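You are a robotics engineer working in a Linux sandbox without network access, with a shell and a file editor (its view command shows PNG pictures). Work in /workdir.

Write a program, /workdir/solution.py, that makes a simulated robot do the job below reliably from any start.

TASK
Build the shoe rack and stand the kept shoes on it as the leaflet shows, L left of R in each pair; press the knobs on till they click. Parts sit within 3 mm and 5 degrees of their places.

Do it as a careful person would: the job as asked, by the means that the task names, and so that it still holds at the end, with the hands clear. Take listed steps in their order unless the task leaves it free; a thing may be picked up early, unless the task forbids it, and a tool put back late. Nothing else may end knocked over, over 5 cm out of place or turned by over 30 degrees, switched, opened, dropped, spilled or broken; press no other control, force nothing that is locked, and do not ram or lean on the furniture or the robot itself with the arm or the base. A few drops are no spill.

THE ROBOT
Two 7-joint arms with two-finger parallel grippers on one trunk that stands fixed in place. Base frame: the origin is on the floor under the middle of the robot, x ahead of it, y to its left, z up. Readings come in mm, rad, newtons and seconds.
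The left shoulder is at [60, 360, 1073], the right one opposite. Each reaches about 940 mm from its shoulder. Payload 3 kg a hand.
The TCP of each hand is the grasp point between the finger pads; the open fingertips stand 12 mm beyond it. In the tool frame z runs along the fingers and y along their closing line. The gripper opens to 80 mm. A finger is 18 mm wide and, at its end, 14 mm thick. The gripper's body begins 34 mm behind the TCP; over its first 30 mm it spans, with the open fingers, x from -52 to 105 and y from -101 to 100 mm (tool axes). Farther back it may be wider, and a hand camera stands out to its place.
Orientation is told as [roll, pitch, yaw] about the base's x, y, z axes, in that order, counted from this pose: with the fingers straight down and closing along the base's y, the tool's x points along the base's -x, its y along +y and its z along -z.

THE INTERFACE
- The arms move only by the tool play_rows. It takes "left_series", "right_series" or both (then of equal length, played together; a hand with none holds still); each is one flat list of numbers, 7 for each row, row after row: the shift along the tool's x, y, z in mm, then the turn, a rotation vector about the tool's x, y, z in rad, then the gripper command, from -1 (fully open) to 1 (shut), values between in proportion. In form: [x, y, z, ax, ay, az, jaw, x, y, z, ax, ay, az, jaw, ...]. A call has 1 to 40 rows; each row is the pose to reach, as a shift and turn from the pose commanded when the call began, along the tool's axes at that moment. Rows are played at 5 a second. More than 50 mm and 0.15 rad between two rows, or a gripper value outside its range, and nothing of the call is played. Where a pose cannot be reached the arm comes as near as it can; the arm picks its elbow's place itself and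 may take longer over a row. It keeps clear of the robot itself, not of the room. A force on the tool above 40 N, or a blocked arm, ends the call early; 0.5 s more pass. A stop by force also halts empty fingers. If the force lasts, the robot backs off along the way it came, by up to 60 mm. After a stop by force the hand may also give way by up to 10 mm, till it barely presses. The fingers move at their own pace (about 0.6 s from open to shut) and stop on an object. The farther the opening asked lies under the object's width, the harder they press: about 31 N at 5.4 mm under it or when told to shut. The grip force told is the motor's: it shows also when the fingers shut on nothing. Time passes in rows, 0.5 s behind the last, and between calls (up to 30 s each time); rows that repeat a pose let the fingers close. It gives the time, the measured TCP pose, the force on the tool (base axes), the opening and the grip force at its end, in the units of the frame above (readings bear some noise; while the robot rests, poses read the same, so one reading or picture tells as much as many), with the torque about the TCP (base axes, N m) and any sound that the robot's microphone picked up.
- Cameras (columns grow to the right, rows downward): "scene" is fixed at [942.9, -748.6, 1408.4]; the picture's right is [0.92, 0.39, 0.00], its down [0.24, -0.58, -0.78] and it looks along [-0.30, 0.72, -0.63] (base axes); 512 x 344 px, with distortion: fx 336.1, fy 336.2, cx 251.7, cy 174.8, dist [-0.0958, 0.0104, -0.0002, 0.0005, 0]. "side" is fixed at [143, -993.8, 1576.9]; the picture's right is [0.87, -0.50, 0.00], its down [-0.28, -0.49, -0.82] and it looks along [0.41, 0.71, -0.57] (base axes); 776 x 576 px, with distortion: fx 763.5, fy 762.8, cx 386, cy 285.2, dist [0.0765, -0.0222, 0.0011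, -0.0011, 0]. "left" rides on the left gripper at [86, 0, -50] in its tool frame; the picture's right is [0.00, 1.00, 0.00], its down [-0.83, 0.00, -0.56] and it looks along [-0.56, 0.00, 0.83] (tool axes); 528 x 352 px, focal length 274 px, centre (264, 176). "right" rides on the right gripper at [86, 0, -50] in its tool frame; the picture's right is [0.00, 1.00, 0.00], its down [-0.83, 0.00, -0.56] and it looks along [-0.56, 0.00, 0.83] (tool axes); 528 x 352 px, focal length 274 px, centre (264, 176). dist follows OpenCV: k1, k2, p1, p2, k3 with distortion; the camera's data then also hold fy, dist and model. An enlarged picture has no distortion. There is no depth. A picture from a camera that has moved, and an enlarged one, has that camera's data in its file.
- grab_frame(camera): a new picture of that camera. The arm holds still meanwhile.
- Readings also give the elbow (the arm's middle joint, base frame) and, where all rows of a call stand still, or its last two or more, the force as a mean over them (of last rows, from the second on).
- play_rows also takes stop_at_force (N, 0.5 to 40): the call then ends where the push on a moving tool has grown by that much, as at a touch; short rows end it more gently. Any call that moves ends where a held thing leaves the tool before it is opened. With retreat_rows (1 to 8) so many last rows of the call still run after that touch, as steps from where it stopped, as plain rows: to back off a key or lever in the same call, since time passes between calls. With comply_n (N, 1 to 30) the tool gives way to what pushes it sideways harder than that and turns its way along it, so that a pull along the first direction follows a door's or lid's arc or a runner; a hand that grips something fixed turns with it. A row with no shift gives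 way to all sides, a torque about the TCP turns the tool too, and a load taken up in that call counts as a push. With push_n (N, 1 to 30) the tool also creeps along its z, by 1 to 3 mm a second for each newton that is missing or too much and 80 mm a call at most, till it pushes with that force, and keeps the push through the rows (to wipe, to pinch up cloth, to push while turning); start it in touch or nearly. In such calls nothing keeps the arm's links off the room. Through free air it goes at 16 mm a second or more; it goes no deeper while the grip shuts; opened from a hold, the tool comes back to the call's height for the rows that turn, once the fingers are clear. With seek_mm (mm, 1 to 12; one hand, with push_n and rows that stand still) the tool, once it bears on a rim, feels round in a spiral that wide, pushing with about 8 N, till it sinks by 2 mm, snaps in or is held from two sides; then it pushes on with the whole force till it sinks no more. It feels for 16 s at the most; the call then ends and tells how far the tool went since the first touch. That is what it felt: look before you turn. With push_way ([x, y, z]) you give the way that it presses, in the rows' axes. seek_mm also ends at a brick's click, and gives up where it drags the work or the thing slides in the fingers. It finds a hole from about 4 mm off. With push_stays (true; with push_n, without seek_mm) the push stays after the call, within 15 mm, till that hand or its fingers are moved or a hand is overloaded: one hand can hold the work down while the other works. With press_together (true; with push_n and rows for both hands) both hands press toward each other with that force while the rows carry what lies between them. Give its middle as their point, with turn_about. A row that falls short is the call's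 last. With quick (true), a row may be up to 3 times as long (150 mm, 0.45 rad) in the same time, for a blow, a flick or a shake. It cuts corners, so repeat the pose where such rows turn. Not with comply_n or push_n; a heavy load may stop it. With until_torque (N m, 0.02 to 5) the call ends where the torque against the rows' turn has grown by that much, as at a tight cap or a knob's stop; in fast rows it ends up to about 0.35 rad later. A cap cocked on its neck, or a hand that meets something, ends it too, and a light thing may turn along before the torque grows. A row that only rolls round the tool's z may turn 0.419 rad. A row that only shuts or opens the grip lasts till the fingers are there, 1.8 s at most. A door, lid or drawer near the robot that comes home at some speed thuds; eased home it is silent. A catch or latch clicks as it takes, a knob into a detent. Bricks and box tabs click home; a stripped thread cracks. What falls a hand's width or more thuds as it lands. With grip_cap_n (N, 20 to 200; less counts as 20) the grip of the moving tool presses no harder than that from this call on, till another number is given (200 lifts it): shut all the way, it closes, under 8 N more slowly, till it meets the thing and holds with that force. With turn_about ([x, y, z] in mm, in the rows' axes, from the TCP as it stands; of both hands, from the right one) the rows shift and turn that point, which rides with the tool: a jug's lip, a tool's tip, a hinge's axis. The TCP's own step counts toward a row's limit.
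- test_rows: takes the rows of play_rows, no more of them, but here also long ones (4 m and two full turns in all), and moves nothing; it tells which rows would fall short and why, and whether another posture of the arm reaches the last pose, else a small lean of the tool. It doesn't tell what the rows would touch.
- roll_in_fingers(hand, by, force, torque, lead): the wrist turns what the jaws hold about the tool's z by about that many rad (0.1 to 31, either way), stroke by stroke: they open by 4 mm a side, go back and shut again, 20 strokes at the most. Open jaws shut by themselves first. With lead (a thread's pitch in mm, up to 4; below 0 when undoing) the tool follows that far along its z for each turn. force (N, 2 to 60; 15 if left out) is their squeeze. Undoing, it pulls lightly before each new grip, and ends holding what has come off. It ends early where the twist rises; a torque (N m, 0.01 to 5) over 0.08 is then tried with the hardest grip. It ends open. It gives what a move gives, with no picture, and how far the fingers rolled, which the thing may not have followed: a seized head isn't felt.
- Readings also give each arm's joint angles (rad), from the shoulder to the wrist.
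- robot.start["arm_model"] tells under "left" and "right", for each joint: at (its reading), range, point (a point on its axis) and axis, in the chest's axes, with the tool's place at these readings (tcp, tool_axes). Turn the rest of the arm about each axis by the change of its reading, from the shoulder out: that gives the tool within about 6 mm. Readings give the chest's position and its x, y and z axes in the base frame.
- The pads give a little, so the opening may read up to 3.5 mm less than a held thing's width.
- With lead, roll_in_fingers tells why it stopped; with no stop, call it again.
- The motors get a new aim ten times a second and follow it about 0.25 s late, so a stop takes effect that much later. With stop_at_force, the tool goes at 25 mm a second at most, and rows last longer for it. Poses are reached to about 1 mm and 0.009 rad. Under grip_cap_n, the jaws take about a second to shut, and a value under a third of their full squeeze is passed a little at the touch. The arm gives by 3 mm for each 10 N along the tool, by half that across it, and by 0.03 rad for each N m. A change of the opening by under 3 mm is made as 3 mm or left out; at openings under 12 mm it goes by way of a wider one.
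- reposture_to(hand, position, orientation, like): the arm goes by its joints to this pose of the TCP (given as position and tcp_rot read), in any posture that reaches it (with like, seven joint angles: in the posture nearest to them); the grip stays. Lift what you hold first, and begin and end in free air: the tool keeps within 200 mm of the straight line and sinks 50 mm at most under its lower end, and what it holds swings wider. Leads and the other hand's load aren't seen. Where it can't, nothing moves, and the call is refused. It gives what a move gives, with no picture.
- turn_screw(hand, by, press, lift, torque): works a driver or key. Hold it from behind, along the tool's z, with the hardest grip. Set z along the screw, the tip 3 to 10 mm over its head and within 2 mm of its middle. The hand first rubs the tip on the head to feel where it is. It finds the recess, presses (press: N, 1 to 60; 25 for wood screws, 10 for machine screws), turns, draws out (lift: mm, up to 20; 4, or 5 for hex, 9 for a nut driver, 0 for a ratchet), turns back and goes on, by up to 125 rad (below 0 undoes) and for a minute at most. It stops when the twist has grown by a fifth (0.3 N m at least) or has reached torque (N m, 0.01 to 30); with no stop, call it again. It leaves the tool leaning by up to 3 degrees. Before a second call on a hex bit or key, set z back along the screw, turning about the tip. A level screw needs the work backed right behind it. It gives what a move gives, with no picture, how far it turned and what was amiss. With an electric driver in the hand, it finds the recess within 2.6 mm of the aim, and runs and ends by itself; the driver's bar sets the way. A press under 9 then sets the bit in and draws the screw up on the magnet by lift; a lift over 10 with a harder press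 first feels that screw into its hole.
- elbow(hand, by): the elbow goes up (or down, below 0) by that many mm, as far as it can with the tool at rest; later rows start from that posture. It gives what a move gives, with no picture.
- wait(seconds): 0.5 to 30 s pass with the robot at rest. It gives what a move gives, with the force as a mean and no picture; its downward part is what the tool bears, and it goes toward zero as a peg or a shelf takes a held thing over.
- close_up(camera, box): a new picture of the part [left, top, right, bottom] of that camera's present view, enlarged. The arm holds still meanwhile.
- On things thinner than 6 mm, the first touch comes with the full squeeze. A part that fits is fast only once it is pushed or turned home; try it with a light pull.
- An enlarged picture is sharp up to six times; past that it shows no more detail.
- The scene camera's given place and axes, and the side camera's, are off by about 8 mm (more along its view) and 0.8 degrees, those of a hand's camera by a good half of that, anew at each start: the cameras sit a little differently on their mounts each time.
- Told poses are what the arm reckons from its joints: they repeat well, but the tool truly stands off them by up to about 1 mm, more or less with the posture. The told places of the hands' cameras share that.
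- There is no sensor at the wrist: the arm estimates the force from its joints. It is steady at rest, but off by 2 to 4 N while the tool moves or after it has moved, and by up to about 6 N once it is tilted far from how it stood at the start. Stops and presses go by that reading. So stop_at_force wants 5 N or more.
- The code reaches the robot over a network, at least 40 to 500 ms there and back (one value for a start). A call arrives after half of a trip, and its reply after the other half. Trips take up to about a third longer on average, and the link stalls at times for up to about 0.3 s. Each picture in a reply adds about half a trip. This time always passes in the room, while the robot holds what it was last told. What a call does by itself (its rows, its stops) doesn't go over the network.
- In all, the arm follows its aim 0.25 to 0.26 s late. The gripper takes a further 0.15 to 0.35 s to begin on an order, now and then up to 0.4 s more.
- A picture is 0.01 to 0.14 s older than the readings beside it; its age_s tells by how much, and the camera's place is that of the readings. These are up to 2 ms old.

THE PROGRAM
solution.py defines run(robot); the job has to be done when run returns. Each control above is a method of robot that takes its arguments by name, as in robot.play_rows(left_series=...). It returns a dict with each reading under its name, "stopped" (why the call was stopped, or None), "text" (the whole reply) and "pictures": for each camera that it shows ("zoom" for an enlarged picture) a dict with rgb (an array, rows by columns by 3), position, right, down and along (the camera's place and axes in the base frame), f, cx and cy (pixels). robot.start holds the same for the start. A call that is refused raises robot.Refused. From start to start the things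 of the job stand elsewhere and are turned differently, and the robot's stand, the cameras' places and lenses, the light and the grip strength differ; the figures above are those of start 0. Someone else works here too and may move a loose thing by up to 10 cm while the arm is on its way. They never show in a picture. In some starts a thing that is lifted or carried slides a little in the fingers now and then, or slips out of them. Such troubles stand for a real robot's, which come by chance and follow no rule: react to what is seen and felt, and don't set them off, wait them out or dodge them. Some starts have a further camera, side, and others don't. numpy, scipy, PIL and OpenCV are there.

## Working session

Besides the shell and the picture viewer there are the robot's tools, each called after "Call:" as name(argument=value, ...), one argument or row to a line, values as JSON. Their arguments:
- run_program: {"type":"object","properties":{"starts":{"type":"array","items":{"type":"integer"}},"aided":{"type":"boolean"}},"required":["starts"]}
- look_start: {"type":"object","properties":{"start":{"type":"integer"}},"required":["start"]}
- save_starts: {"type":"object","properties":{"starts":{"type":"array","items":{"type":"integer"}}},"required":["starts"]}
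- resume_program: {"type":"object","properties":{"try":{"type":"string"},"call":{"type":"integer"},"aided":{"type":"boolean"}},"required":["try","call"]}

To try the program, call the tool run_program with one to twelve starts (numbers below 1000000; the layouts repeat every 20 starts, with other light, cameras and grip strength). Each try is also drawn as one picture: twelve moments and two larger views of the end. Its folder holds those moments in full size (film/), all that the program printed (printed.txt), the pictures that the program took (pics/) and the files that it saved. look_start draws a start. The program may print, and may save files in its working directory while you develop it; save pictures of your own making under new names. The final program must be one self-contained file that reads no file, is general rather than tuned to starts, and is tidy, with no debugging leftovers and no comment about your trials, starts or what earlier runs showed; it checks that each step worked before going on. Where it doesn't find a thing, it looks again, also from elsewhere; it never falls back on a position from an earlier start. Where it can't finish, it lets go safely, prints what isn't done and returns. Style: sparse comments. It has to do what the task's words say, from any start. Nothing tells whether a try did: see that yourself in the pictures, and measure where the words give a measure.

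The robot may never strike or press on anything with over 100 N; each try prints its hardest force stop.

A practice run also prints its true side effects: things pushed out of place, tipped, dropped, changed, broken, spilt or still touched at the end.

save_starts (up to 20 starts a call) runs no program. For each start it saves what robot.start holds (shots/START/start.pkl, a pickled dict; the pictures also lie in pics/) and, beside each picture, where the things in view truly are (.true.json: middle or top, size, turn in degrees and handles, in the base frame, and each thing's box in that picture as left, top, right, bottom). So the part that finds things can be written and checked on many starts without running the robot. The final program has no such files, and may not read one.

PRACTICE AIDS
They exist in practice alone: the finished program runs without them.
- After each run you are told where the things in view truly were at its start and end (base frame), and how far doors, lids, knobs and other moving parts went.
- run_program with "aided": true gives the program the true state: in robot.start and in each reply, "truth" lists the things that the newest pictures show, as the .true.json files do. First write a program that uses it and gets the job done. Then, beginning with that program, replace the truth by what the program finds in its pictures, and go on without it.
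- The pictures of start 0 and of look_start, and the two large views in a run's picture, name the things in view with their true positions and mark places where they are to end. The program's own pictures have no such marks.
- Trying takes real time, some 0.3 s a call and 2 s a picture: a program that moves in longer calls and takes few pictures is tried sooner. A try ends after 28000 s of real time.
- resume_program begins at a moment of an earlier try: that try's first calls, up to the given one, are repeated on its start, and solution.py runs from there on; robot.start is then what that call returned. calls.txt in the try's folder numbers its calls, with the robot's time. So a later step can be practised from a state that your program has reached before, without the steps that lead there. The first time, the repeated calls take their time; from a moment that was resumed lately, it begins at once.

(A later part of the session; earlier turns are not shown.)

View /workdir/v/scenes0.png

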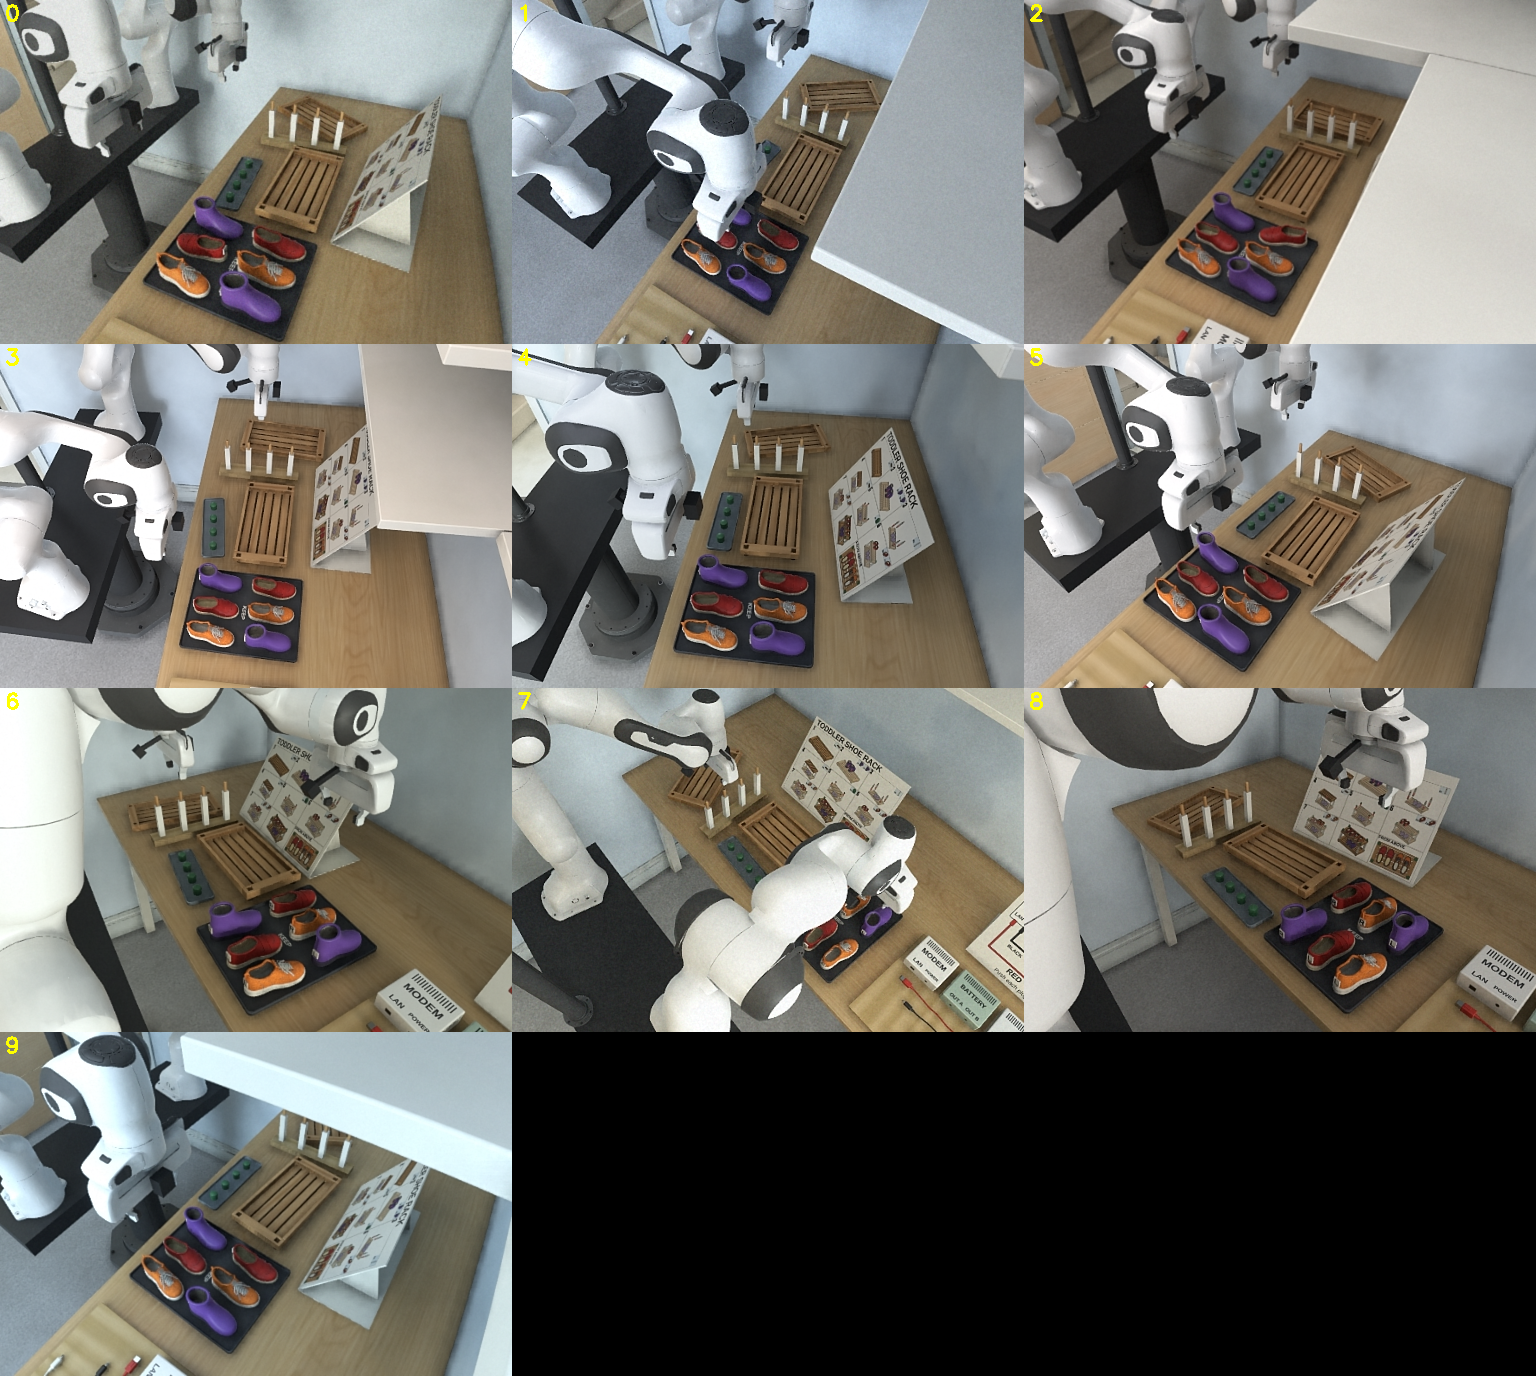

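View /workdir/v/scenes1.png

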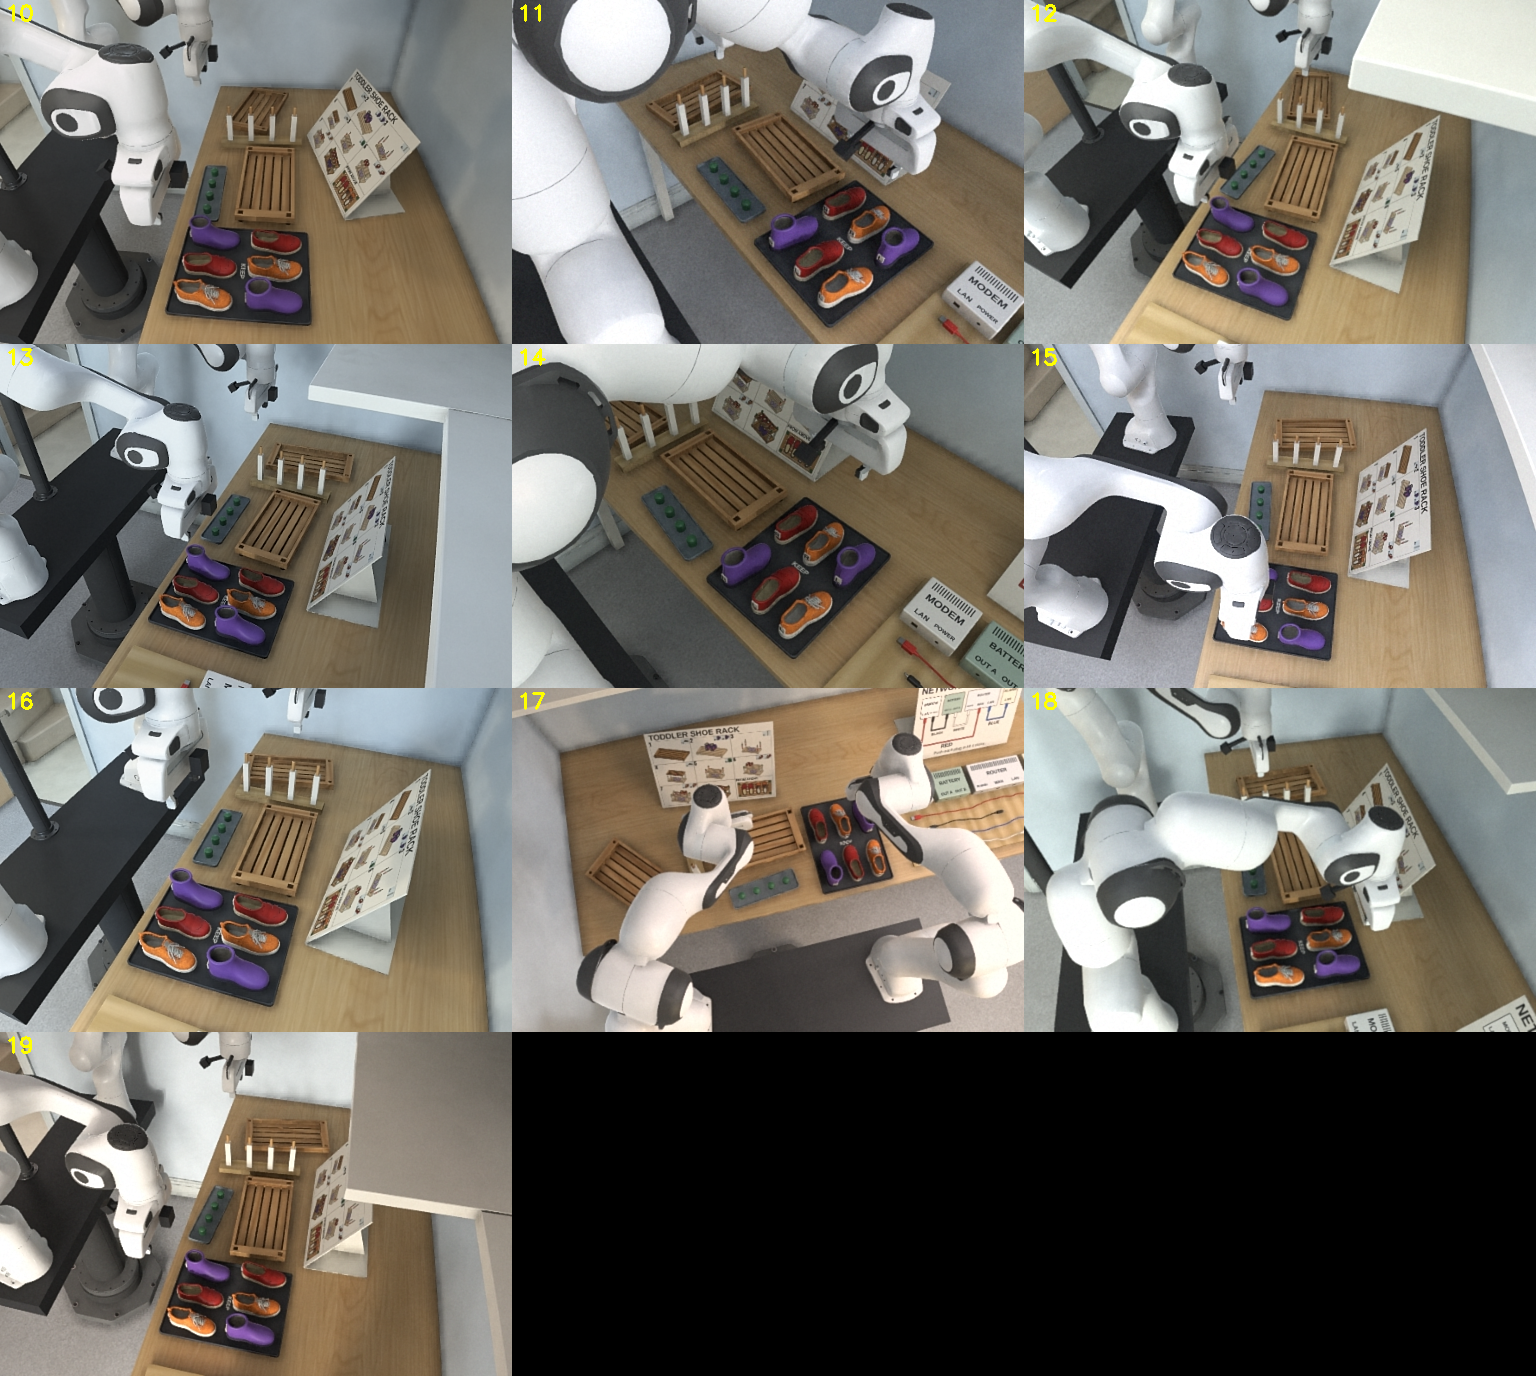

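```bash
cd /workdir; cat > dev/summ2.py <<'E'
import pickle,json,glob
for s in range(20):
    th={}
    for c in ['scene','side','left','right']:
        for t in json.load(open(f'shots/{s}/pics/000_{c}.true.json'))['things']:
            th[(t['name'],tuple(t['centre']))]=t
    o=[]
    seen={}
    for t in th.values():
        n=t['name'].split()[-1]
        seen[n]=seen.get(n,0)+1
        if n in('post','knob') and seen[n]>1: continue
        o.append(f"{n[:4]} {t['centre'][0]:.0f},{t['centre'][1]:.0f}/{t['yaw']:.0f}")
    print(s,' '.join(o), {(t['name'][-4:],tuple(t['size']),tuple(t['foot_top_z'])) for t in th.values()} if s in(0,) else len({(t['name'],tuple(t['size']),tuple(t['foot_top_z'])) for t in th.values()}))
E
python3 dev/summ2.py; awk '!/==/{$0=$0; sub(/\[[^]]*\]/,""); print}' dev/summ.txt | sed -E 's/\] -?[0-9.]+ /] /' | sort | uniq -c
```

```text
0 base 789,9/-92 shel 745,428/59 post 618,214/-87 boot 791,-397/-87 boot 633,-227/-94 shoe 623,-303/91 shoe 795,-230/-93 trai 629,-394/-95 trai 793,-313/-89 knob 601,47/93 {('helf', (168.0, 320.0, 22.0), (740.0, 762.0)), ('knob', (25.0, 25.0, 25.0), (744.0, 769.0)), ('iner', (52.0, 134.0, 60.0), (744.0, 804.0)), ('base', (320.0, 168.0, 34.0), (740.0, 774.0)), ('shoe', (54.0, 134.0, 45.0), (744.0, 789.0)), ('boot', (56.0, 134.0, 80.0), (744.0, 824.0)), ('post', (18.0, 18.0, 154.0), (746.0, 899.0))}
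1 base 656,51/-90 shel 629,494/124 post 487,262/-89 boot 685,-346/-86 boot 523,-179/-93 shoe 523,-263/-87 shoe 685,-179/-92 trai 523,-346/-94 trai 685,-262/-88 knob 499,97/81 7
2 base 744,13/-90 shel 724,378/-92 post 604,226/-89 boot 791,-404/-88 boot 636,-231/-95 shoe 633,-315/-89 shoe 791,-227/103 trai 629,-398/-96 trai 794,-321/-90 knob 592,85/91 7
3 base 653,-47/-92 shel 693,367/-95 post 498,185/-93 boot 691,-458/-88 boot 535,-285/-95 shoe 532,-369/-89 shoe 697,-291/-94 trai 529,-452/-96 trai 694,-374/-90 knob 468,7/98 7
4 base 699,69/-90 shel 710,480/105 post 544,280/-88 boot 745,-343/-86 boot 584,-176/-93 shoe 583,-260/-87 shoe 746,-177/-92 trai 583,-343/-94 trai 745,-260/-88 knob 548,122/90 7
5 base 685,49/-89 shel 676,472/-114 post 490,287/-90 boot 669,-345/-85 boot 504,-181/-92 shoe 506,-265/-86 shoe 666,-179/-91 trai 507,-348/-93 trai 668,-262/-87 knob 502,147/88 7
6 base 586,100/-91 shel 521,493/-100 post 417,333/-94 boot 587,-299/-88 boot 430,-127/-95 shoe 427,-211/-89 shoe 592,-132/-94 trai 425,-294/-96 trai 589,-215/-90 knob 430,200/81 7
7 base 672,49/-89 shel 654,493/118 post 511,268/-87 boot 689,-353/-86 boot 527,-186/-93 shoe 527,-270/-87 shoe 689,-186/-92 trai 527,-353/-94 trai 689,-269/-88 knob 517,159/86 7
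8 base 712,105/-84 shel 677,522/105 post 532,326/-89 boot 739,-303/-86 boot 577,-136/-93 shoe 577,-220/-87 shoe 739,-136/-92 trai 577,-303/-94 trai 739,-219/-88 knob 529,146/87 7
9 base 705,58/-96 shel 610,502/29 post 552,276/-90 boot 738,-353/-88 boot 582,-181/-95 shoe 579,-264/-89 shoe 744,-186/-94 trai 576,-347/-96 trai 741,-269/-90 knob 517,110/87 7
10 base 705,48/-90 shel 648,498/-15 post 560,262/-88 boot 739,-353/-86 boot 577,-186/-93 shoe 577,-270/-87 shoe 739,-186/-92 trai 577,-353/-94 trai 739,-269/-88 knob 529,84/92 7
11 base 623,-57/-96 shel 578,340/98 post 439,183/-88 boot 626,-457/-86 boot 465,-289/-93 shoe 464,-373/-87 shoe 627,-290/-92 trai 464,-456/-94 trai 626,-373/-88 knob 434,15/88 7
12 base 663,105/-85 shel 542,540/-165 post 494,318/-89 boot 695,-294/-84 boot 526,-134/-91 shoe 530,-218/-85 shoe 688,-127/-90 trai 533,-301/-92 trai 691,-210/-86 knob 494,145/81 7
13 base 703,109/-94 shel 699,513/-86 post 559,325/-92 boot 727,-303/-85 boot 563,-139/-92 shoe 564,-223/-86 shoe 725,-136/-91 trai 565,-306/-93 trai 726,-219/-87 knob 523,181/87 7
14 base 604,9/-92 shel 554,446/3 post 464,237/-93 boot 636,-401/-84 boot 468,-240/-91 shoe 471,-324/-85 shoe 630,-234/-90 trai 474,-407/-92 trai 633,-317/-86 knob 444,60/82 7
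15 base 696,69/-91 shel 700,446/98 post 563,274/-89 boot 723,-354/-88 boot 566,-182/-95 shoe 563,-265/-89 shoe 728,-187/-94 trai 561,-348/-96 trai 725,-270/-90 knob 528,138/96 7
16 base 551,149/-88 shel 476,546/101 post 380,368/-90 boot 579,-250/-84 boot 411,-90/-91 shoe 414,-174/-85 shoe 572,-83/-90 trai 417,-257/-92 trai 576,-166/-86 knob 368,226/92 7
17 base 558,-1/-86 shel 517,444/-47 post 484,221/-86 boot 565,-401/-86 boot 404,-234/-93 shoe 403,-318/-87 shoe 566,-235/-92 trai 403,-401/-94 trai 565,-318/-88 knob 378,90/96 bloc 521,224/-86 8
18 base 556,103/-89 shel 575,485/-86 post 415,328/-90 boot 577,-294/-87 boot 417,-125/-94 shoe 416,-209/-88 shoe 579,-127/-93 trai 415,-292/-95 trai 578,-210/-89 knob 408,194/86 7
19 base 744,-44/-87 shel 756,379/-81 post 577,166/-86 boot 782,-448/-86 boot 620,-281/-93 shoe 620,-365/-87 shoe 784,-263/-96 trai 620,-448/-94 trai 782,-364/-88 knob 581,23/83 7
      1    post block  [50.0, 290.0, 22.0] 0 [740.0, 762.0]
     80    rack knob  [25.0, 25.0, 25.0] 0 [744.0, 769.0]
     79    rack post  [18.0, 18.0, 154.0] 0 [746.0, 899.0]
     20    shoe rack base  [320.0, 168.0, 34.0] 0 [740.0, 774.0]
     20    slatted rack shelf  [168.0, 320.0, 22.0] 0 [740.0, 762.0]
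     40    toddler boot  [56.0, 134.0, 80.0] 0 [744.0, 824.0]
     40    toddler strap shoe  [54.0, 134.0, 45.0] 0 [744.0, 789.0]
     40    toddler trainer  [52.0, 134.0, 60.0] 0 [744.0, 804.0]
```

```bash
cd /workdir; cat > solution.py <<'E'
import numpy as np, pickle, inspect
def run(robot):
    print([m for m in dir(robot) if not m.startswith('_')])
    r=robot.close_up(camera='side', box=[415,80,625,320])
    print(r['text']); print({k:(v if k!='rgb' else v.shape) for k,v in r['pictures']['zoom'].items()})
    r=robot.play_rows(left_series=[0,0,-10,0,0,0,-1])
    print(r['text'], r['pictures'].keys(), r.keys())
    r=robot.test_rows(left_series=[-100,0,-10,0,0,0,-1, -700,0,0,0,0,0,-1])
    print(r)
    r=robot.close_up(camera='right', box=[150,120,370,300])
    print(r['text']); print({k:(v if k!='rgb' else v.shape) for k,v in r['pictures']['zoom'].items()})
    r=robot.close_up(camera='right', box=[0,0,528,352])
    print({k:(v if k!='rgb' else v.shape) for k,v in r['pictures']['zoom'].items()})
    r=robot.grab_frame(camera='right')
    print(r['text'])
E
```

```text
(no output)
```

Call:
run_program(
  starts=[0],
  aided=true,
)

```text
start 0: the program ran to its end; ended at 2 s after 6 calls; force stops 0; side effects: none; picture: runs/002_start0/film.png
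truly, at the start (base frame, mm): shoe rack base middle [789.0, 9.0, 757.0], turned -92.0 degrees; slatted rack shelf middle [745.0, 428.0, 751.0], turned 59.0 degrees; rack post middle [618.0, 214.0, 823.0], turned -87.0 degrees; rack post middle [692.0, 217.0, 823.0], turned -87.0 degrees; rack post middle [767.0, 221.0, 823.0], turned -87.0 degrees; rack post middle [842.0, 225.0, 823.0], turned -87.0 degrees; toddler boot middle [791.0, -397.0, 784.0], turned -87.0 degrees; toddler boot middle [633.0, -227.0, 784.0], turned -94.0 degrees; toddler strap shoe middle [623.0, -303.0, 767.0], turned 91.0 degrees; toddler strap shoe middle [795.0, -230.0, 767.0], turned -93.0 degrees; toddler trainer middle [629.0, -394.0, 774.0], turned -95.0 degrees; toddler trainer middle [793.0, -313.0, 774.0], turned -89.0 degrees; rack knob middle [601.0, 47.0, 756.0], turned 93.0 degrees; rack knob middle [605.0, -7.0, 756.0], turned 93.0 degrees; rack knob middle [608.0, -60.0, 756.0], turned 93.0 degrees; rack knob middle [611.0, -114.0, 756.0], turned 93.0 degrees
truly, at the end (base frame, mm): shoe rack base middle [789.0, 9.0, 757.0], turned -92.0 degrees; slatted rack shelf middle [745.0, 428.0, 751.0], turned 59.0 degrees; rack post middle [618.0, 214.0, 823.0], turned -87.0 degrees; rack post middle [692.0, 217.0, 823.0], turned -87.0 degrees; rack post middle [767.0, 221.0, 823.0], turned -87.0 degrees; rack post middle [842.0, 225.0, 823.0], turned -87.0 degrees; toddler boot middle [791.0, -397.0, 784.0], turned -87.0 degrees; toddler boot middle [633.0, -227.0, 784.0], turned -94.0 degrees; toddler strap shoe middle [623.0, -303.0, 767.0], turned 91.0 degrees; toddler strap shoe middle [795.0, -230.0, 767.0], turned -93.0 degrees; toddler trainer middle [629.0,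 -394.0, 774.0], turned -95.0 degrees; toddler trainer middle [793.0, -313.0, 774.0], turned -89.0 degrees; rack knob middle [601.0, 47.0, 756.0], turned 93.0 degrees; rack knob middle [605.0, -7.0, 756.0], turned 93.0 degrees; rack knob middle [608.0, -60.0, 756.0], turned 93.0 degrees; rack knob middle [611.0, -114.0, 756.0], turned 93.0 degrees
-87.0, 'tilt': 0, 'foot_top_z': [746.0, 899.0]}, {'name': 'rack post', 'centre': [692.0, 217.0, 823.0], 'size': [18.0, 18.0, 154.0], 'yaw': -87.0, 'tilt': 0, 'foot_top_z': [746.0, 899.0]}, {'name': 'rack post', 'centre': [767.0, 221.0, 823.0], 'size': [18.0, 18.0, 154.0], 'yaw': -87.0, 'tilt': 0, 'foot_top_z': [746.0, 899.0]}, {'name': 'rack post', 'centre': [842.0, 225.0, 823.0], 'size': [18.0, 18.0, 154.0], 'yaw': -87.0, 'tilt': 0, 'foot_top_z': [746.0, 899.0]}, {'name': 'toddler boot', 'centre': [791.0, -397.0, 784.0], 'size': [56.0, 134.0, 80.0], 'yaw': -87.0, 'tilt': 0, 'foot_top_z': [744.0, 824.0]}, {'name': 'toddler boot', 'centre': [633.0, -227.0, 784.0], 'size': [56.0, 134.0, 80.0], 'yaw': -94.0, 'tilt': 0, 'foot_top_z': [744.0, 824.0]}, {'name': 'toddler strap shoe', 'centre': [623.0, -303.0, 767.0], 'size': [54.0, 134.0, 45.0], 'yaw': 91.0, 'tilt': 0, 'foot_top_z': [744.0, 789.0]}, {'name': 'toddler strap shoe', 'centre': [795.0, -230.0, 767.0], 'size': [54.0, 134.0, 45.0], 'yaw': -93.0, 'tilt': 0, 'foot_top_z': [744.0, 789.0]}, {'name': 'toddler trainer', 'centre': [629.0, -394.0, 774.0], 'size': [52.0, 134.0, 60.0], 'yaw': -95.0, 'tilt': 0, 'foot_top_z': [744.0, 804.0]}, {'name': 'toddler trainer', 'centre': [793.0, -313.0, 774.0], 'size': [52.0, 134.0, 60.0], 'yaw': -89.0, 'tilt': 0, 'foot_top_z': [744.0, 804.0]}, {'name': 'rack knob', 'centre': [601.0, 47.0, 756.0], 'size': [25.0, 25.0, 25.0], 'yaw': 93.0, 'tilt':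 0, 'foot_top_z': [744.0, 769.0]}, {'name': 'rack knob', 'centre': [605.0, -7.0, 756.0], 'size': [25.0, 25.0, 25.0], 'yaw': 93.0, 'tilt': 0, 'foot_top_z': [744.0, 769.0]}, {'name': 'rack knob', 'centre': [608.0, -60.0, 756.0], 'size': [25.0, 25.0, 25.0], 'yaw': 93.0, 'tilt': 0, 'foot_top_z': [744.0, 769.0]}, {'name': 'rack knob', 'centre': [611.0, -114.0, 756.0], 'size': [25.0, 25.0, 25.0], 'yaw': 93.0, 'tilt': 0, 'foot_top_z': [744.0, 769.0]}], 'pictures': {}}
1.96 times; it has an f, cx and cy of its own
{'position': array([ 386.2, -302.9, 1083.8]), 'right': array([1.4e-03, 1.0e+00, 5.0e-04]), 'down': array([ 0.8264, -0.0016,  0.5631]), 'along': array([ 5.631e-01, -4.000e-04, -8.264e-01]), 'f': 536.9, 'cx': 271.8, 'cy': 109.5, 'age_s': 0.029, 'rgb': (352, 528, 3)}
{'position': array([ 386.2, -303. , 1083.8]), 'right': array([1.5e-03, 1.0e+00, 5.0e-04]), 'down': array([ 0.8264, -0.0016,  0.5631]), 'along': array([ 5.631e-01, -4.000e-04, -8.264e-01]), 'f': 274.5, 'cx': 264.0, 'cy': 176.0, 'age_s': 0.046, 'rgb': (352, 528, 3)}
taken
```

```bash
cd /workdir; ls -R runs | head -40; cut -c1-700 runs/002_start0/printed.txt; cat runs/002_start0/calls.txt
```

```text
runs:
002_start0

runs/002_start0:
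calls.txt
film
film.png
pics
printed.txt
solution.py

runs/002_start0/film:
00_0s.png
01_0s.png
02_0s.png
03_0s.png
04_0s.png
05_0s.png
06_2s.png
07_2s.png
08_2s.png
09_2s.png
10_2s.png
11_2s.png

runs/002_start0/pics:
000_left.json
000_left.png
000_right.json
000_right.png
000_scene.json
000_scene.png
000_side.json
000_side.png
001_zoom.json
001_zoom.png
004_zoom.json
004_zoom.png
005_zoom.json
005_zoom.png
['Refused', 'start']
2.41 times; it has an f, cx and cy of its own
{'position': array([ 143. , -993.8, 1576.9]), 'right': array([ 0.8654, -0.5011,  0.    ]), 'down': array([-0.2837, -0.49  , -0.8242]), 'along': array([ 0.413 ,  0.7133, -0.5663]), 'f': 1841.5, 'cx': 66.7, 'cy': 493.1, 'age_s': 0.041, 'rgb': (577, 776, 3)}
time_s: 1.1
left_position: [494.5, 156.0, 1008.7]
left_tcp_rot: [0.0, 0.0, 0.0]
left_wrist_force: [-0.8, 1.5, -1.4]
left_torque: [-0.13, -0.06, -0.06]
left_gripper_width: 79.9
left_finger_force: 0.1
left_joint angles: [0.349, -0.122, 0.089, 2.382, 0.014, 0.881, 0.429]
left_elbow: [98.0, 337.9, 1396.8]
right_position: [472.2, -303.4, 1033.9]
right_tcp_rot: [0.002, 0.0, -0.002]
right_wrist_force: [0.2, 0.1, 0.8]
right_torque: [-0.04, 0.02, -0.01]
right_gripper_width: 79.9
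right_finger_force: 0.1
right_joint angles: [0.054, -0.354, 0.079, 2.548, 0.035, 0.948, 0.11]
right_elbow: [27.0, -355.2, 1398.0]
left joints allow a turn about the tool's z of: [4.014, -1.571]
chest position: [0.1, -0.1, 1072.8]
chest axes: [[1.0, 0.0, -0.0001], [0.0, 1.0, 0.0], [0.0001, 0.0, 1.0]] dict_keys([]) dict_keys(['stopped', 'text', 'time_s', 'left_position', 'left_tcp_rot', 'left_wrist_force', 'left_torque', 'left_gripper_width', 'left_finger_force', 'left_joint angles', 'left_elbow', 'right_position', 'right_tcp_rot', 'right_wrist_force', 'right_torque', 'right_gripper_width', 'right_finger_force', 'right_joint angles', 'right_elbow', "left joints allow a turn about the tool's z of", 'chest position', 'chest axes', 'truth', 'pictures'])
{'stopped': None, 'text': 'left hand would fall short: row 2 (row 2: the arm is stretched; short by 370.0 mm and 0.0 rad; no clear posture reaches the last pose from here)', 'left hand would fall short': 'row 2 (row 2: the arm is stretched; short by 370.0 mm and 0.0 rad; no clear posture reaches the last pose from here)', 'truth': [{'name': 'shoe rack base', 'centre': [789.0, 9.0, 757.0], 'size': [320.0, 168.0, 34.0], 'yaw': -92.0, 'tilt': 0, 'foot_top_z': [740.0, 774.0]}, {'name': 'slatted rack shelf', 'centre': [745.0, 428.0, 751.0], 'size': [168.0, 320.0, 22.0], 'yaw': 59.0, 'tilt': 0, 'foot_top_z': [740.0, 762.0]}, {'name': 'rack post', 'centre': [618.0, 214.0, 823.0], 'size': [18.0, 18.
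1.96 times; it has an f, cx and cy of its own
{'position': array([ 386.2, -302.9, 1083.8]), 'right': array([1.4e-03, 1.0e+00, 5.0e-04]), 'down': array([ 0.8264, -0.0016,  0.5631]), 'along': array([ 5.631e-01, -4.000e-04, -8.264e-01]), 'f': 536.9, 'cx': 271.8, 'cy': 109.5, 'age_s': 0.029, 'rgb': (352, 528, 3)}
{'position': array([ 386.2, -303. , 1083.8]), 'right': array([1.5e-03, 1.0e+00, 5.0e-04]), 'down': array([ 0.8264, -0.0016,  0.5631]), 'along': array([ 5.631e-01, -4.000e-04, -8.264e-01]), 'f': 274.5, 'cx': 264.0, 'cy': 176.0, 'age_s': 0.046, 'rgb': (352, 528, 3)}
taken
1 0.1 s close_up
2 1.1 s play_rows
3 1.2 s test_rows
4 1.4 s close_up
5 1.6 s close_up
6 1.9 s grab_frame
```

View /workdir/runs/002_start0/film.png

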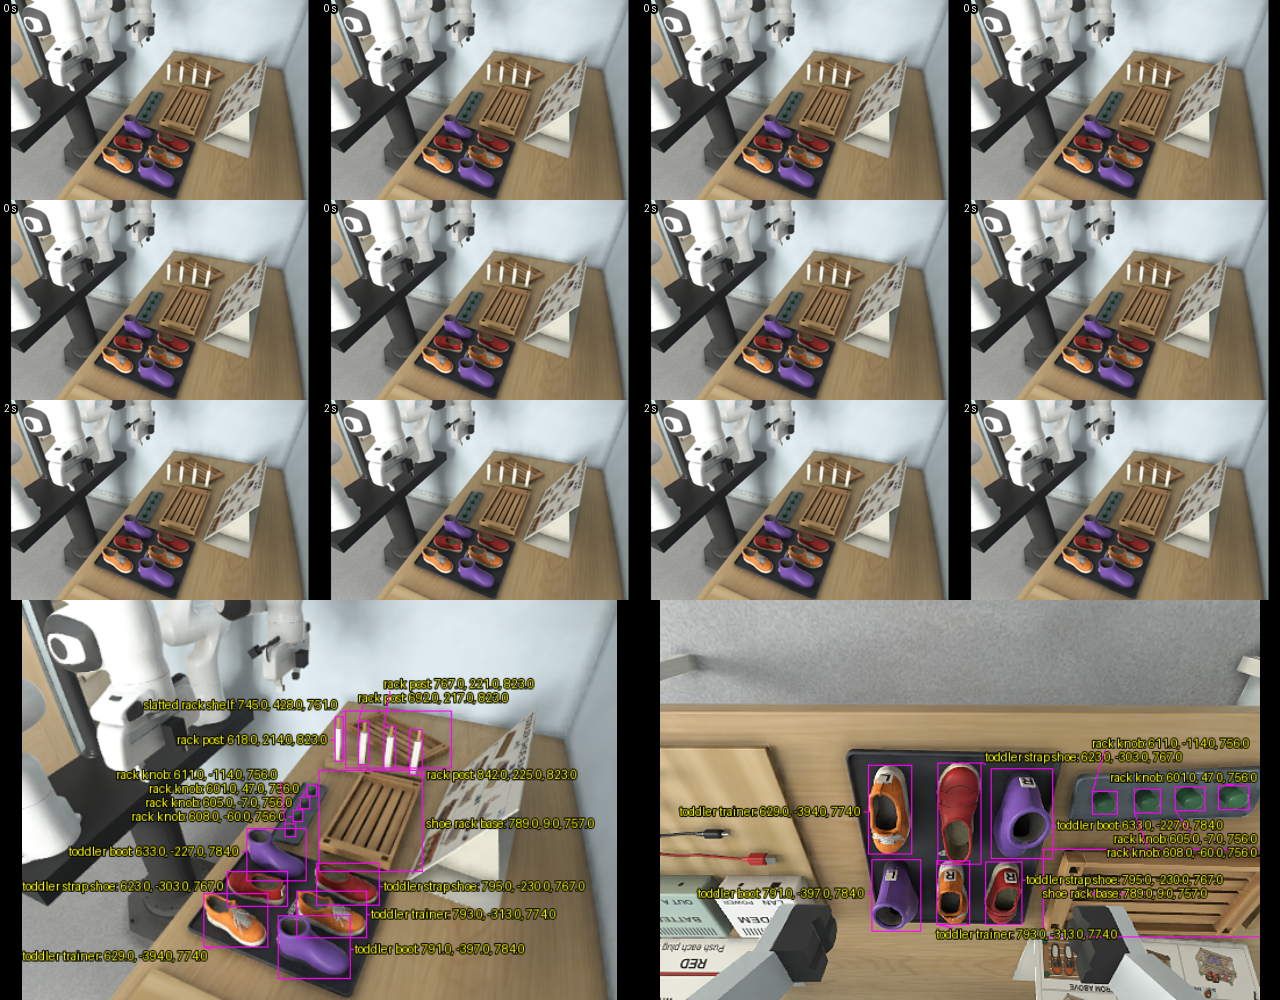

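```bash
cd /workdir; cat > dev/lib0.py <<'E'
import numpy as np, pickle, cv2
from scipy.spatial.transform import Rotation as Rot
DOWN=np.diag([-1.,1,-1])
def ori(yaw=0,pitch=0,roll=0):
    return Rot.from_euler('xyz',[roll,pitch,yaw],degrees=True).as_matrix()@DOWN
class Arm:
    def __init__(s,robot,name,st):
        s.robot,s.name,s.st=robot,name,st; s.jaw=-1
    @property
    def p(s): return np.array(s.st['r'][s.name+'_position'])
    @property
    def R(s): return Rot.from_euler('xyz',s.st['r'][s.name+'_tcp_rot']).as_matrix()@DOWN
    def go(s,p=None,R=None,jaw=None,step=40,hold=0,**kw):
        p0,R0=s.p,s.R
        p=p0 if p is None else np.array(p,float); R=R0 if R is None else R
        if jaw is not None: s.jaw=jaw
        d=R0.T@(p-p0); w=Rot.from_matrix(R0.T@R).as_rotvec()
        n=int(max(np.linalg.norm(d)/step,np.linalg.norm(w)/0.14))+1
        rows=[]
        for i in list(range(1,n+1))+[n]*hold: rows+=[*(d*i/n),*(w*i/n),s.jaw]
        r=s.robot.play_rows(**{s.name+'_series':[float(x) for x in rows]},**kw)
        s.st['r']=r
        if r['stopped']: print('STOP',r['stopped'])
        print(s.name,'go',p.round(1),'err',(s.p-p).round(1),np.degrees(Rot.from_matrix(s.R.T@R).magnitude()).round(2),'F',r[s.name+'_wrist_force'],'w',r[s.name+'_gripper_width'],r[s.name+'_finger_force'],'q',r[s.name+'_joint angles'])
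        return r
    def cam_to(s,c,R):
        return s.go(np.array(c)-R@np.array([86,0,-50.]),R)
    def zoom(s,X,size,name):
        R=s.R; c=s.p+R@np.array([86,0,-50.])
        M=np.array([[0,1,0],[-.8265,0,-.563],[-.563,0,.8265]])@R.T
        v=M@(np.array(X)-c); u=274.5*v[:2]/v[2]+[264,176]; h=274.5*size/2/v[2]
        box=[max(0,u[0]-1.5*h),max(0,u[1]-h),min(528,u[0]+1.5*h),min(352,u[1]+h)]
        r=s.robot.close_up(camera=s.name,box=[float(b) for b in box])
        save(r['pictures']['zoom'],name); return r
    def grab(s,name):
        r=s.robot.grab_frame(camera=s.name); save(r['pictures'][s.name],name); return r
def save(pic,name):
    cv2.imwrite(name+'.png',pic['rgb'][:,:,::-1]); pickle.dump(pic,open(name+'.pkl','wb'))
def truth(r,name): return [t for t in r['truth'] if name in t['name']]
E
cat > dev/e1.py <<'E'
def run(robot):
    st={'r':robot.start}; L=Arm(robot,'left',st); Rr=Arm(robot,'right',st)
    L.cam_to([620,10,1050],ori(0,-30))
    L.grab('leaf')
    for j in range(3):
        for i in range(3):
            x=264+(i-1)*80; y=176+(j-1)*60
            r=robot.close_up(camera='left',box=[x-60,y-40,x+60,y+40]); save(r['pictures']['zoom'],f'leaf{j}{i}')
E
cat dev/lib0.py dev/e1.py > solution.py
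```

```text
(no output)
```

Call:
run_program(
  starts=[0],
  aided=true,
)

```text
start 0: the program ran to its end; ended at 5 s after 11 calls; force stops 0; side effects: none; picture: runs/003_start0/film.png
truly, at the start (base frame, mm): shoe rack base middle [789.0, 9.0, 757.0], turned -92.0 degrees; slatted rack shelf middle [745.0, 428.0, 751.0], turned 59.0 degrees; rack post middle [618.0, 214.0, 823.0], turned -87.0 degrees; rack post middle [692.0, 217.0, 823.0], turned -87.0 degrees; rack post middle [767.0, 221.0, 823.0], turned -87.0 degrees; rack post middle [842.0, 225.0, 823.0], turned -87.0 degrees; toddler boot middle [791.0, -397.0, 784.0], turned -87.0 degrees; toddler boot middle [633.0, -227.0, 784.0], turned -94.0 degrees; toddler strap shoe middle [623.0, -303.0, 767.0], turned 91.0 degrees; toddler strap shoe middle [795.0, -230.0, 767.0], turned -93.0 degrees; toddler trainer middle [629.0, -394.0, 774.0], turned -95.0 degrees; toddler trainer middle [793.0, -313.0, 774.0], turned -89.0 degrees; rack knob middle [601.0, 47.0, 756.0], turned 93.0 degrees; rack knob middle [605.0, -7.0, 756.0], turned 93.0 degrees; rack knob middle [608.0, -60.0, 756.0], turned 93.0 degrees; rack knob middle [611.0, -114.0, 756.0], turned 93.0 degrees
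truly, at the end (base frame, mm): shoe rack base middle [789.0, 9.0, 757.0], turned -92.0 degrees; slatted rack shelf middle [745.0, 428.0, 751.0], turned 59.0 degrees; rack post middle [618.0, 214.0, 823.0], turned -87.0 degrees; rack post middle [692.0, 217.0, 823.0], turned -87.0 degrees; rack post middle [767.0, 221.0, 823.0], turned -87.0 degrees; rack post middle [842.0, 225.0, 823.0], turned -87.0 degrees; toddler boot middle [791.0, -397.0, 784.0], turned -87.0 degrees; toddler boot middle [633.0, -227.0, 784.0], turned -94.0 degrees; toddler strap shoe middle [623.0, -303.0, 767.0], turned 91.0 degrees; toddler strap shoe middle [795.0, -230.0, 767.0], turned -93.0 degrees; toddler trainer middle [629.0, -394.0, 774.0], turned -95.0 degrees; toddler trainer middle [793.0, -313.0, 774.0], turned -89.0 degrees; rack knob middle [601.0, 47.0, 756.0], turned 93.0 degrees; rack knob middle [605.0, -7.0, 756.0], turned 93.0 degrees; rack knob middle [608.0, -60.0, 756.0], turned 93.0 degrees; rack knob middle [611.0, -114.0, 756.0], turned 93.0 degrees
left go [ 719.5   10.  1049.7] err [0.5 0.1 0.1] 0.6 F [-1.2, 1.1, -1.0] w 79.9 0.1 q [0.471, 0.438, 0.051, 1.663, -0.466, 0.637, 0.838]
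```

```bash
cd /workdir; ls runs/003_start0; cat > dev/m.py <<'E'
import sys,cv2,numpy as np
# usage: m.py out cols [r] [sSCALE] files...
out,cols=sys.argv[1],int(sys.argv[2]); fs=sys.argv[3:]; rot=False; sc=1
while True:
    if fs[0]=='r': rot=True; fs=fs[1:]
    elif fs[0][0]=='s' and fs[0][1].isdigit(): sc=float(fs[0][1:]); fs=fs[1:]
    else: break
ims=[]
for f in fs:
    im=cv2.imread(f)
    if rot: im=im[::-1,::-1].copy()
    if sc!=1: im=cv2.resize(im,None,fx=sc,fy=sc,interpolation=cv2.INTER_AREA if sc<1 else cv2.INTER_CUBIC)
    cv2.putText(im,f.split('/')[-1][:-4],(3,14),0,0.45,(0,255,255),1); ims.append(im)
h=max(i.shape[0] for i in ims); w=max(i.shape[1] for i in ims)
ims=[cv2.copyMakeBorder(i,0,h-i.shape[0],0,w-i.shape[1],0) for i in ims]
while len(ims)%cols: ims.append(ims[0]*0)
cv2.imwrite('/workdir/v/'+out+'.png',np.vstack([np.hstack(ims[i:i+cols]) for i in range(0,len(ims),cols)]))
E
cd runs/003_start0; python3 ../../dev/m.py a 3 r leaf22.png leaf21.png leaf20.png leaf12.png leaf11.png leaf10.png leaf02.png leaf01.png leaf00.png leaf.png
```

```text
calls.txt
film
film.png
leaf.pkl
leaf.png
leaf00.pkl
leaf00.png
leaf01.pkl
leaf01.png
leaf02.pkl
leaf02.png
leaf10.pkl
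leaf10.png
leaf11.pkl
leaf11.png
leaf12.pkl
leaf12.png
leaf20.pkl
leaf20.png
leaf21.pkl
leaf21.png
leaf22.pkl
leaf22.png
pics
printed.txt
solution.py
```

View /workdir/v/a.png

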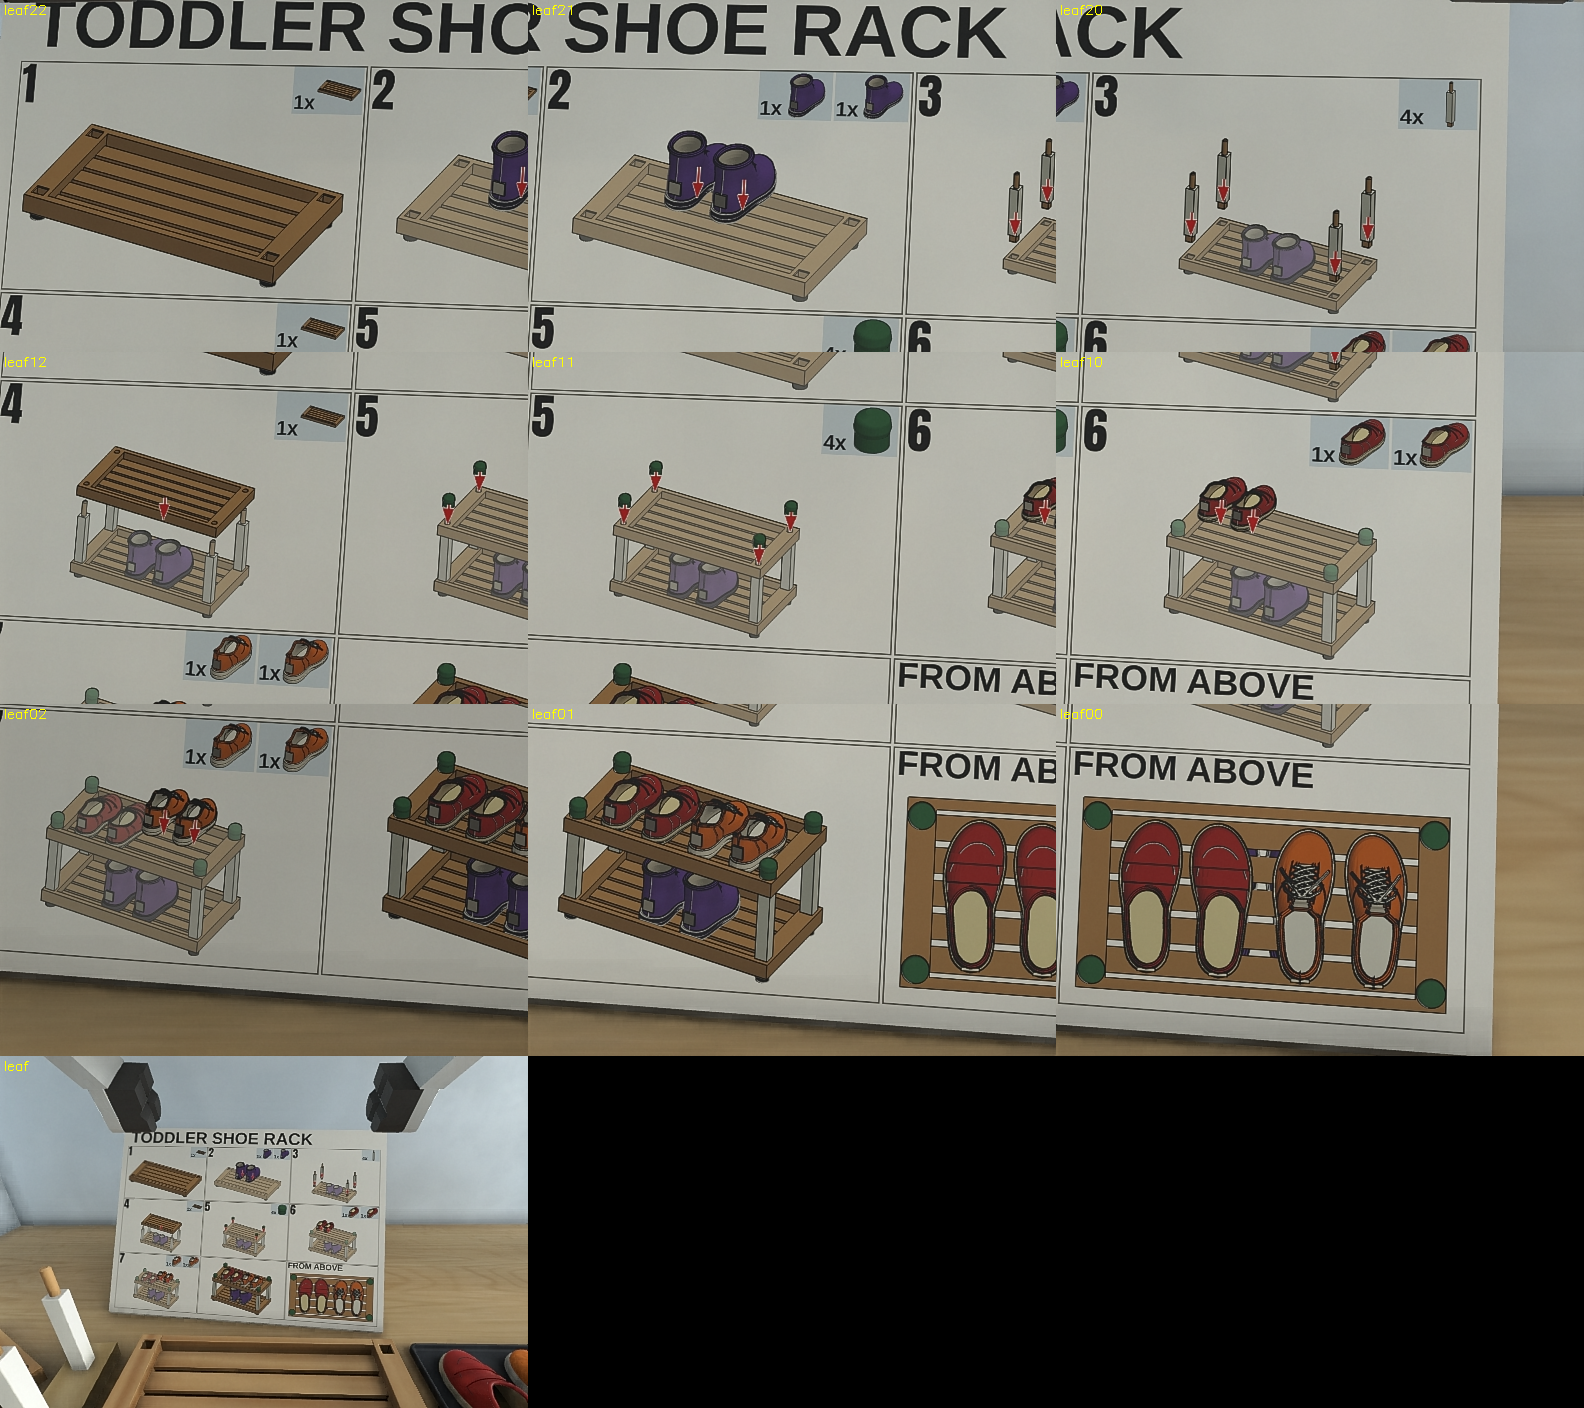

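```bash
cd /workdir; cat > dev/e1.py <<'E'
import time
def run(robot):
    st={'r':robot.start}; L=Arm(robot,'left',st); Rr=Arm(robot,'right',st)
    T=robot.start['truth']
    b=np.array(truth(robot.start,'base')[0]['centre']); sh=np.array(truth(robot.start,'shelf')[0]['centre'])
    posts=[np.array(t['centre']) for t in truth(robot.start,'rack post')]; kn=[np.array(t['centre']) for t in truth(robot.start,'knob')]
    Rr.go([450,-400,1050])
    L.cam_to([b[0]-100,b[1],1050],ori(0,-30))
    L.grab('leaf')
    for n,(x,y) in dict(top=(150,95),fin=(265,95),p2=(265,250),p3=(150,250),p4=(380,175)).items():
        r=robot.close_up(camera='left',box=[x-66,y-44,x+66,y+44]); save(r['pictures']['zoom'],'leaf_'+n)
    L.cam_to([b[0]-150,b[1],1020],ori(0,0))
    L.grab('base')
    L.zoom(b+[-70,145,10],60,'base_nl'); L.zoom(b+[70,145,10],70,'base_fl'); L.zoom(b+[-70,-145,10],60,'base_nr')
    L.zoom(posts[1],190,'post')
    L.cam_to([b[0]-300,b[1],880],ori(0,0))
    L.zoom(kn[1],50,'knob'); L.zoom(b+[-70,145,0],80,'base_low'); L.zoom(posts[0],180,'post_low')
    L.go(L.p+[0,0,200])
    L.cam_to([sh[0]-150,sh[1],1020],ori(0,0))
    L.grab('shelf'); L.zoom(sh+[-145,-70,10],70,'shelf_c'); L.zoom(sh+[145,70,10],90,'shelf_c2')
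    r=robot.close_up(camera='left',box=[330,240,498,352]); save(r['pictures']['zoom'],'finger')
    L.go(jaw=1,hold=5); L.grab('shut')
    r=robot.close_up(camera='left',box=[180,240,348,352]); save(r['pictures']['zoom'],'finger_shut')
E
cat dev/lib0.py dev/e1.py > solution.py
```

```text
(no output)
```

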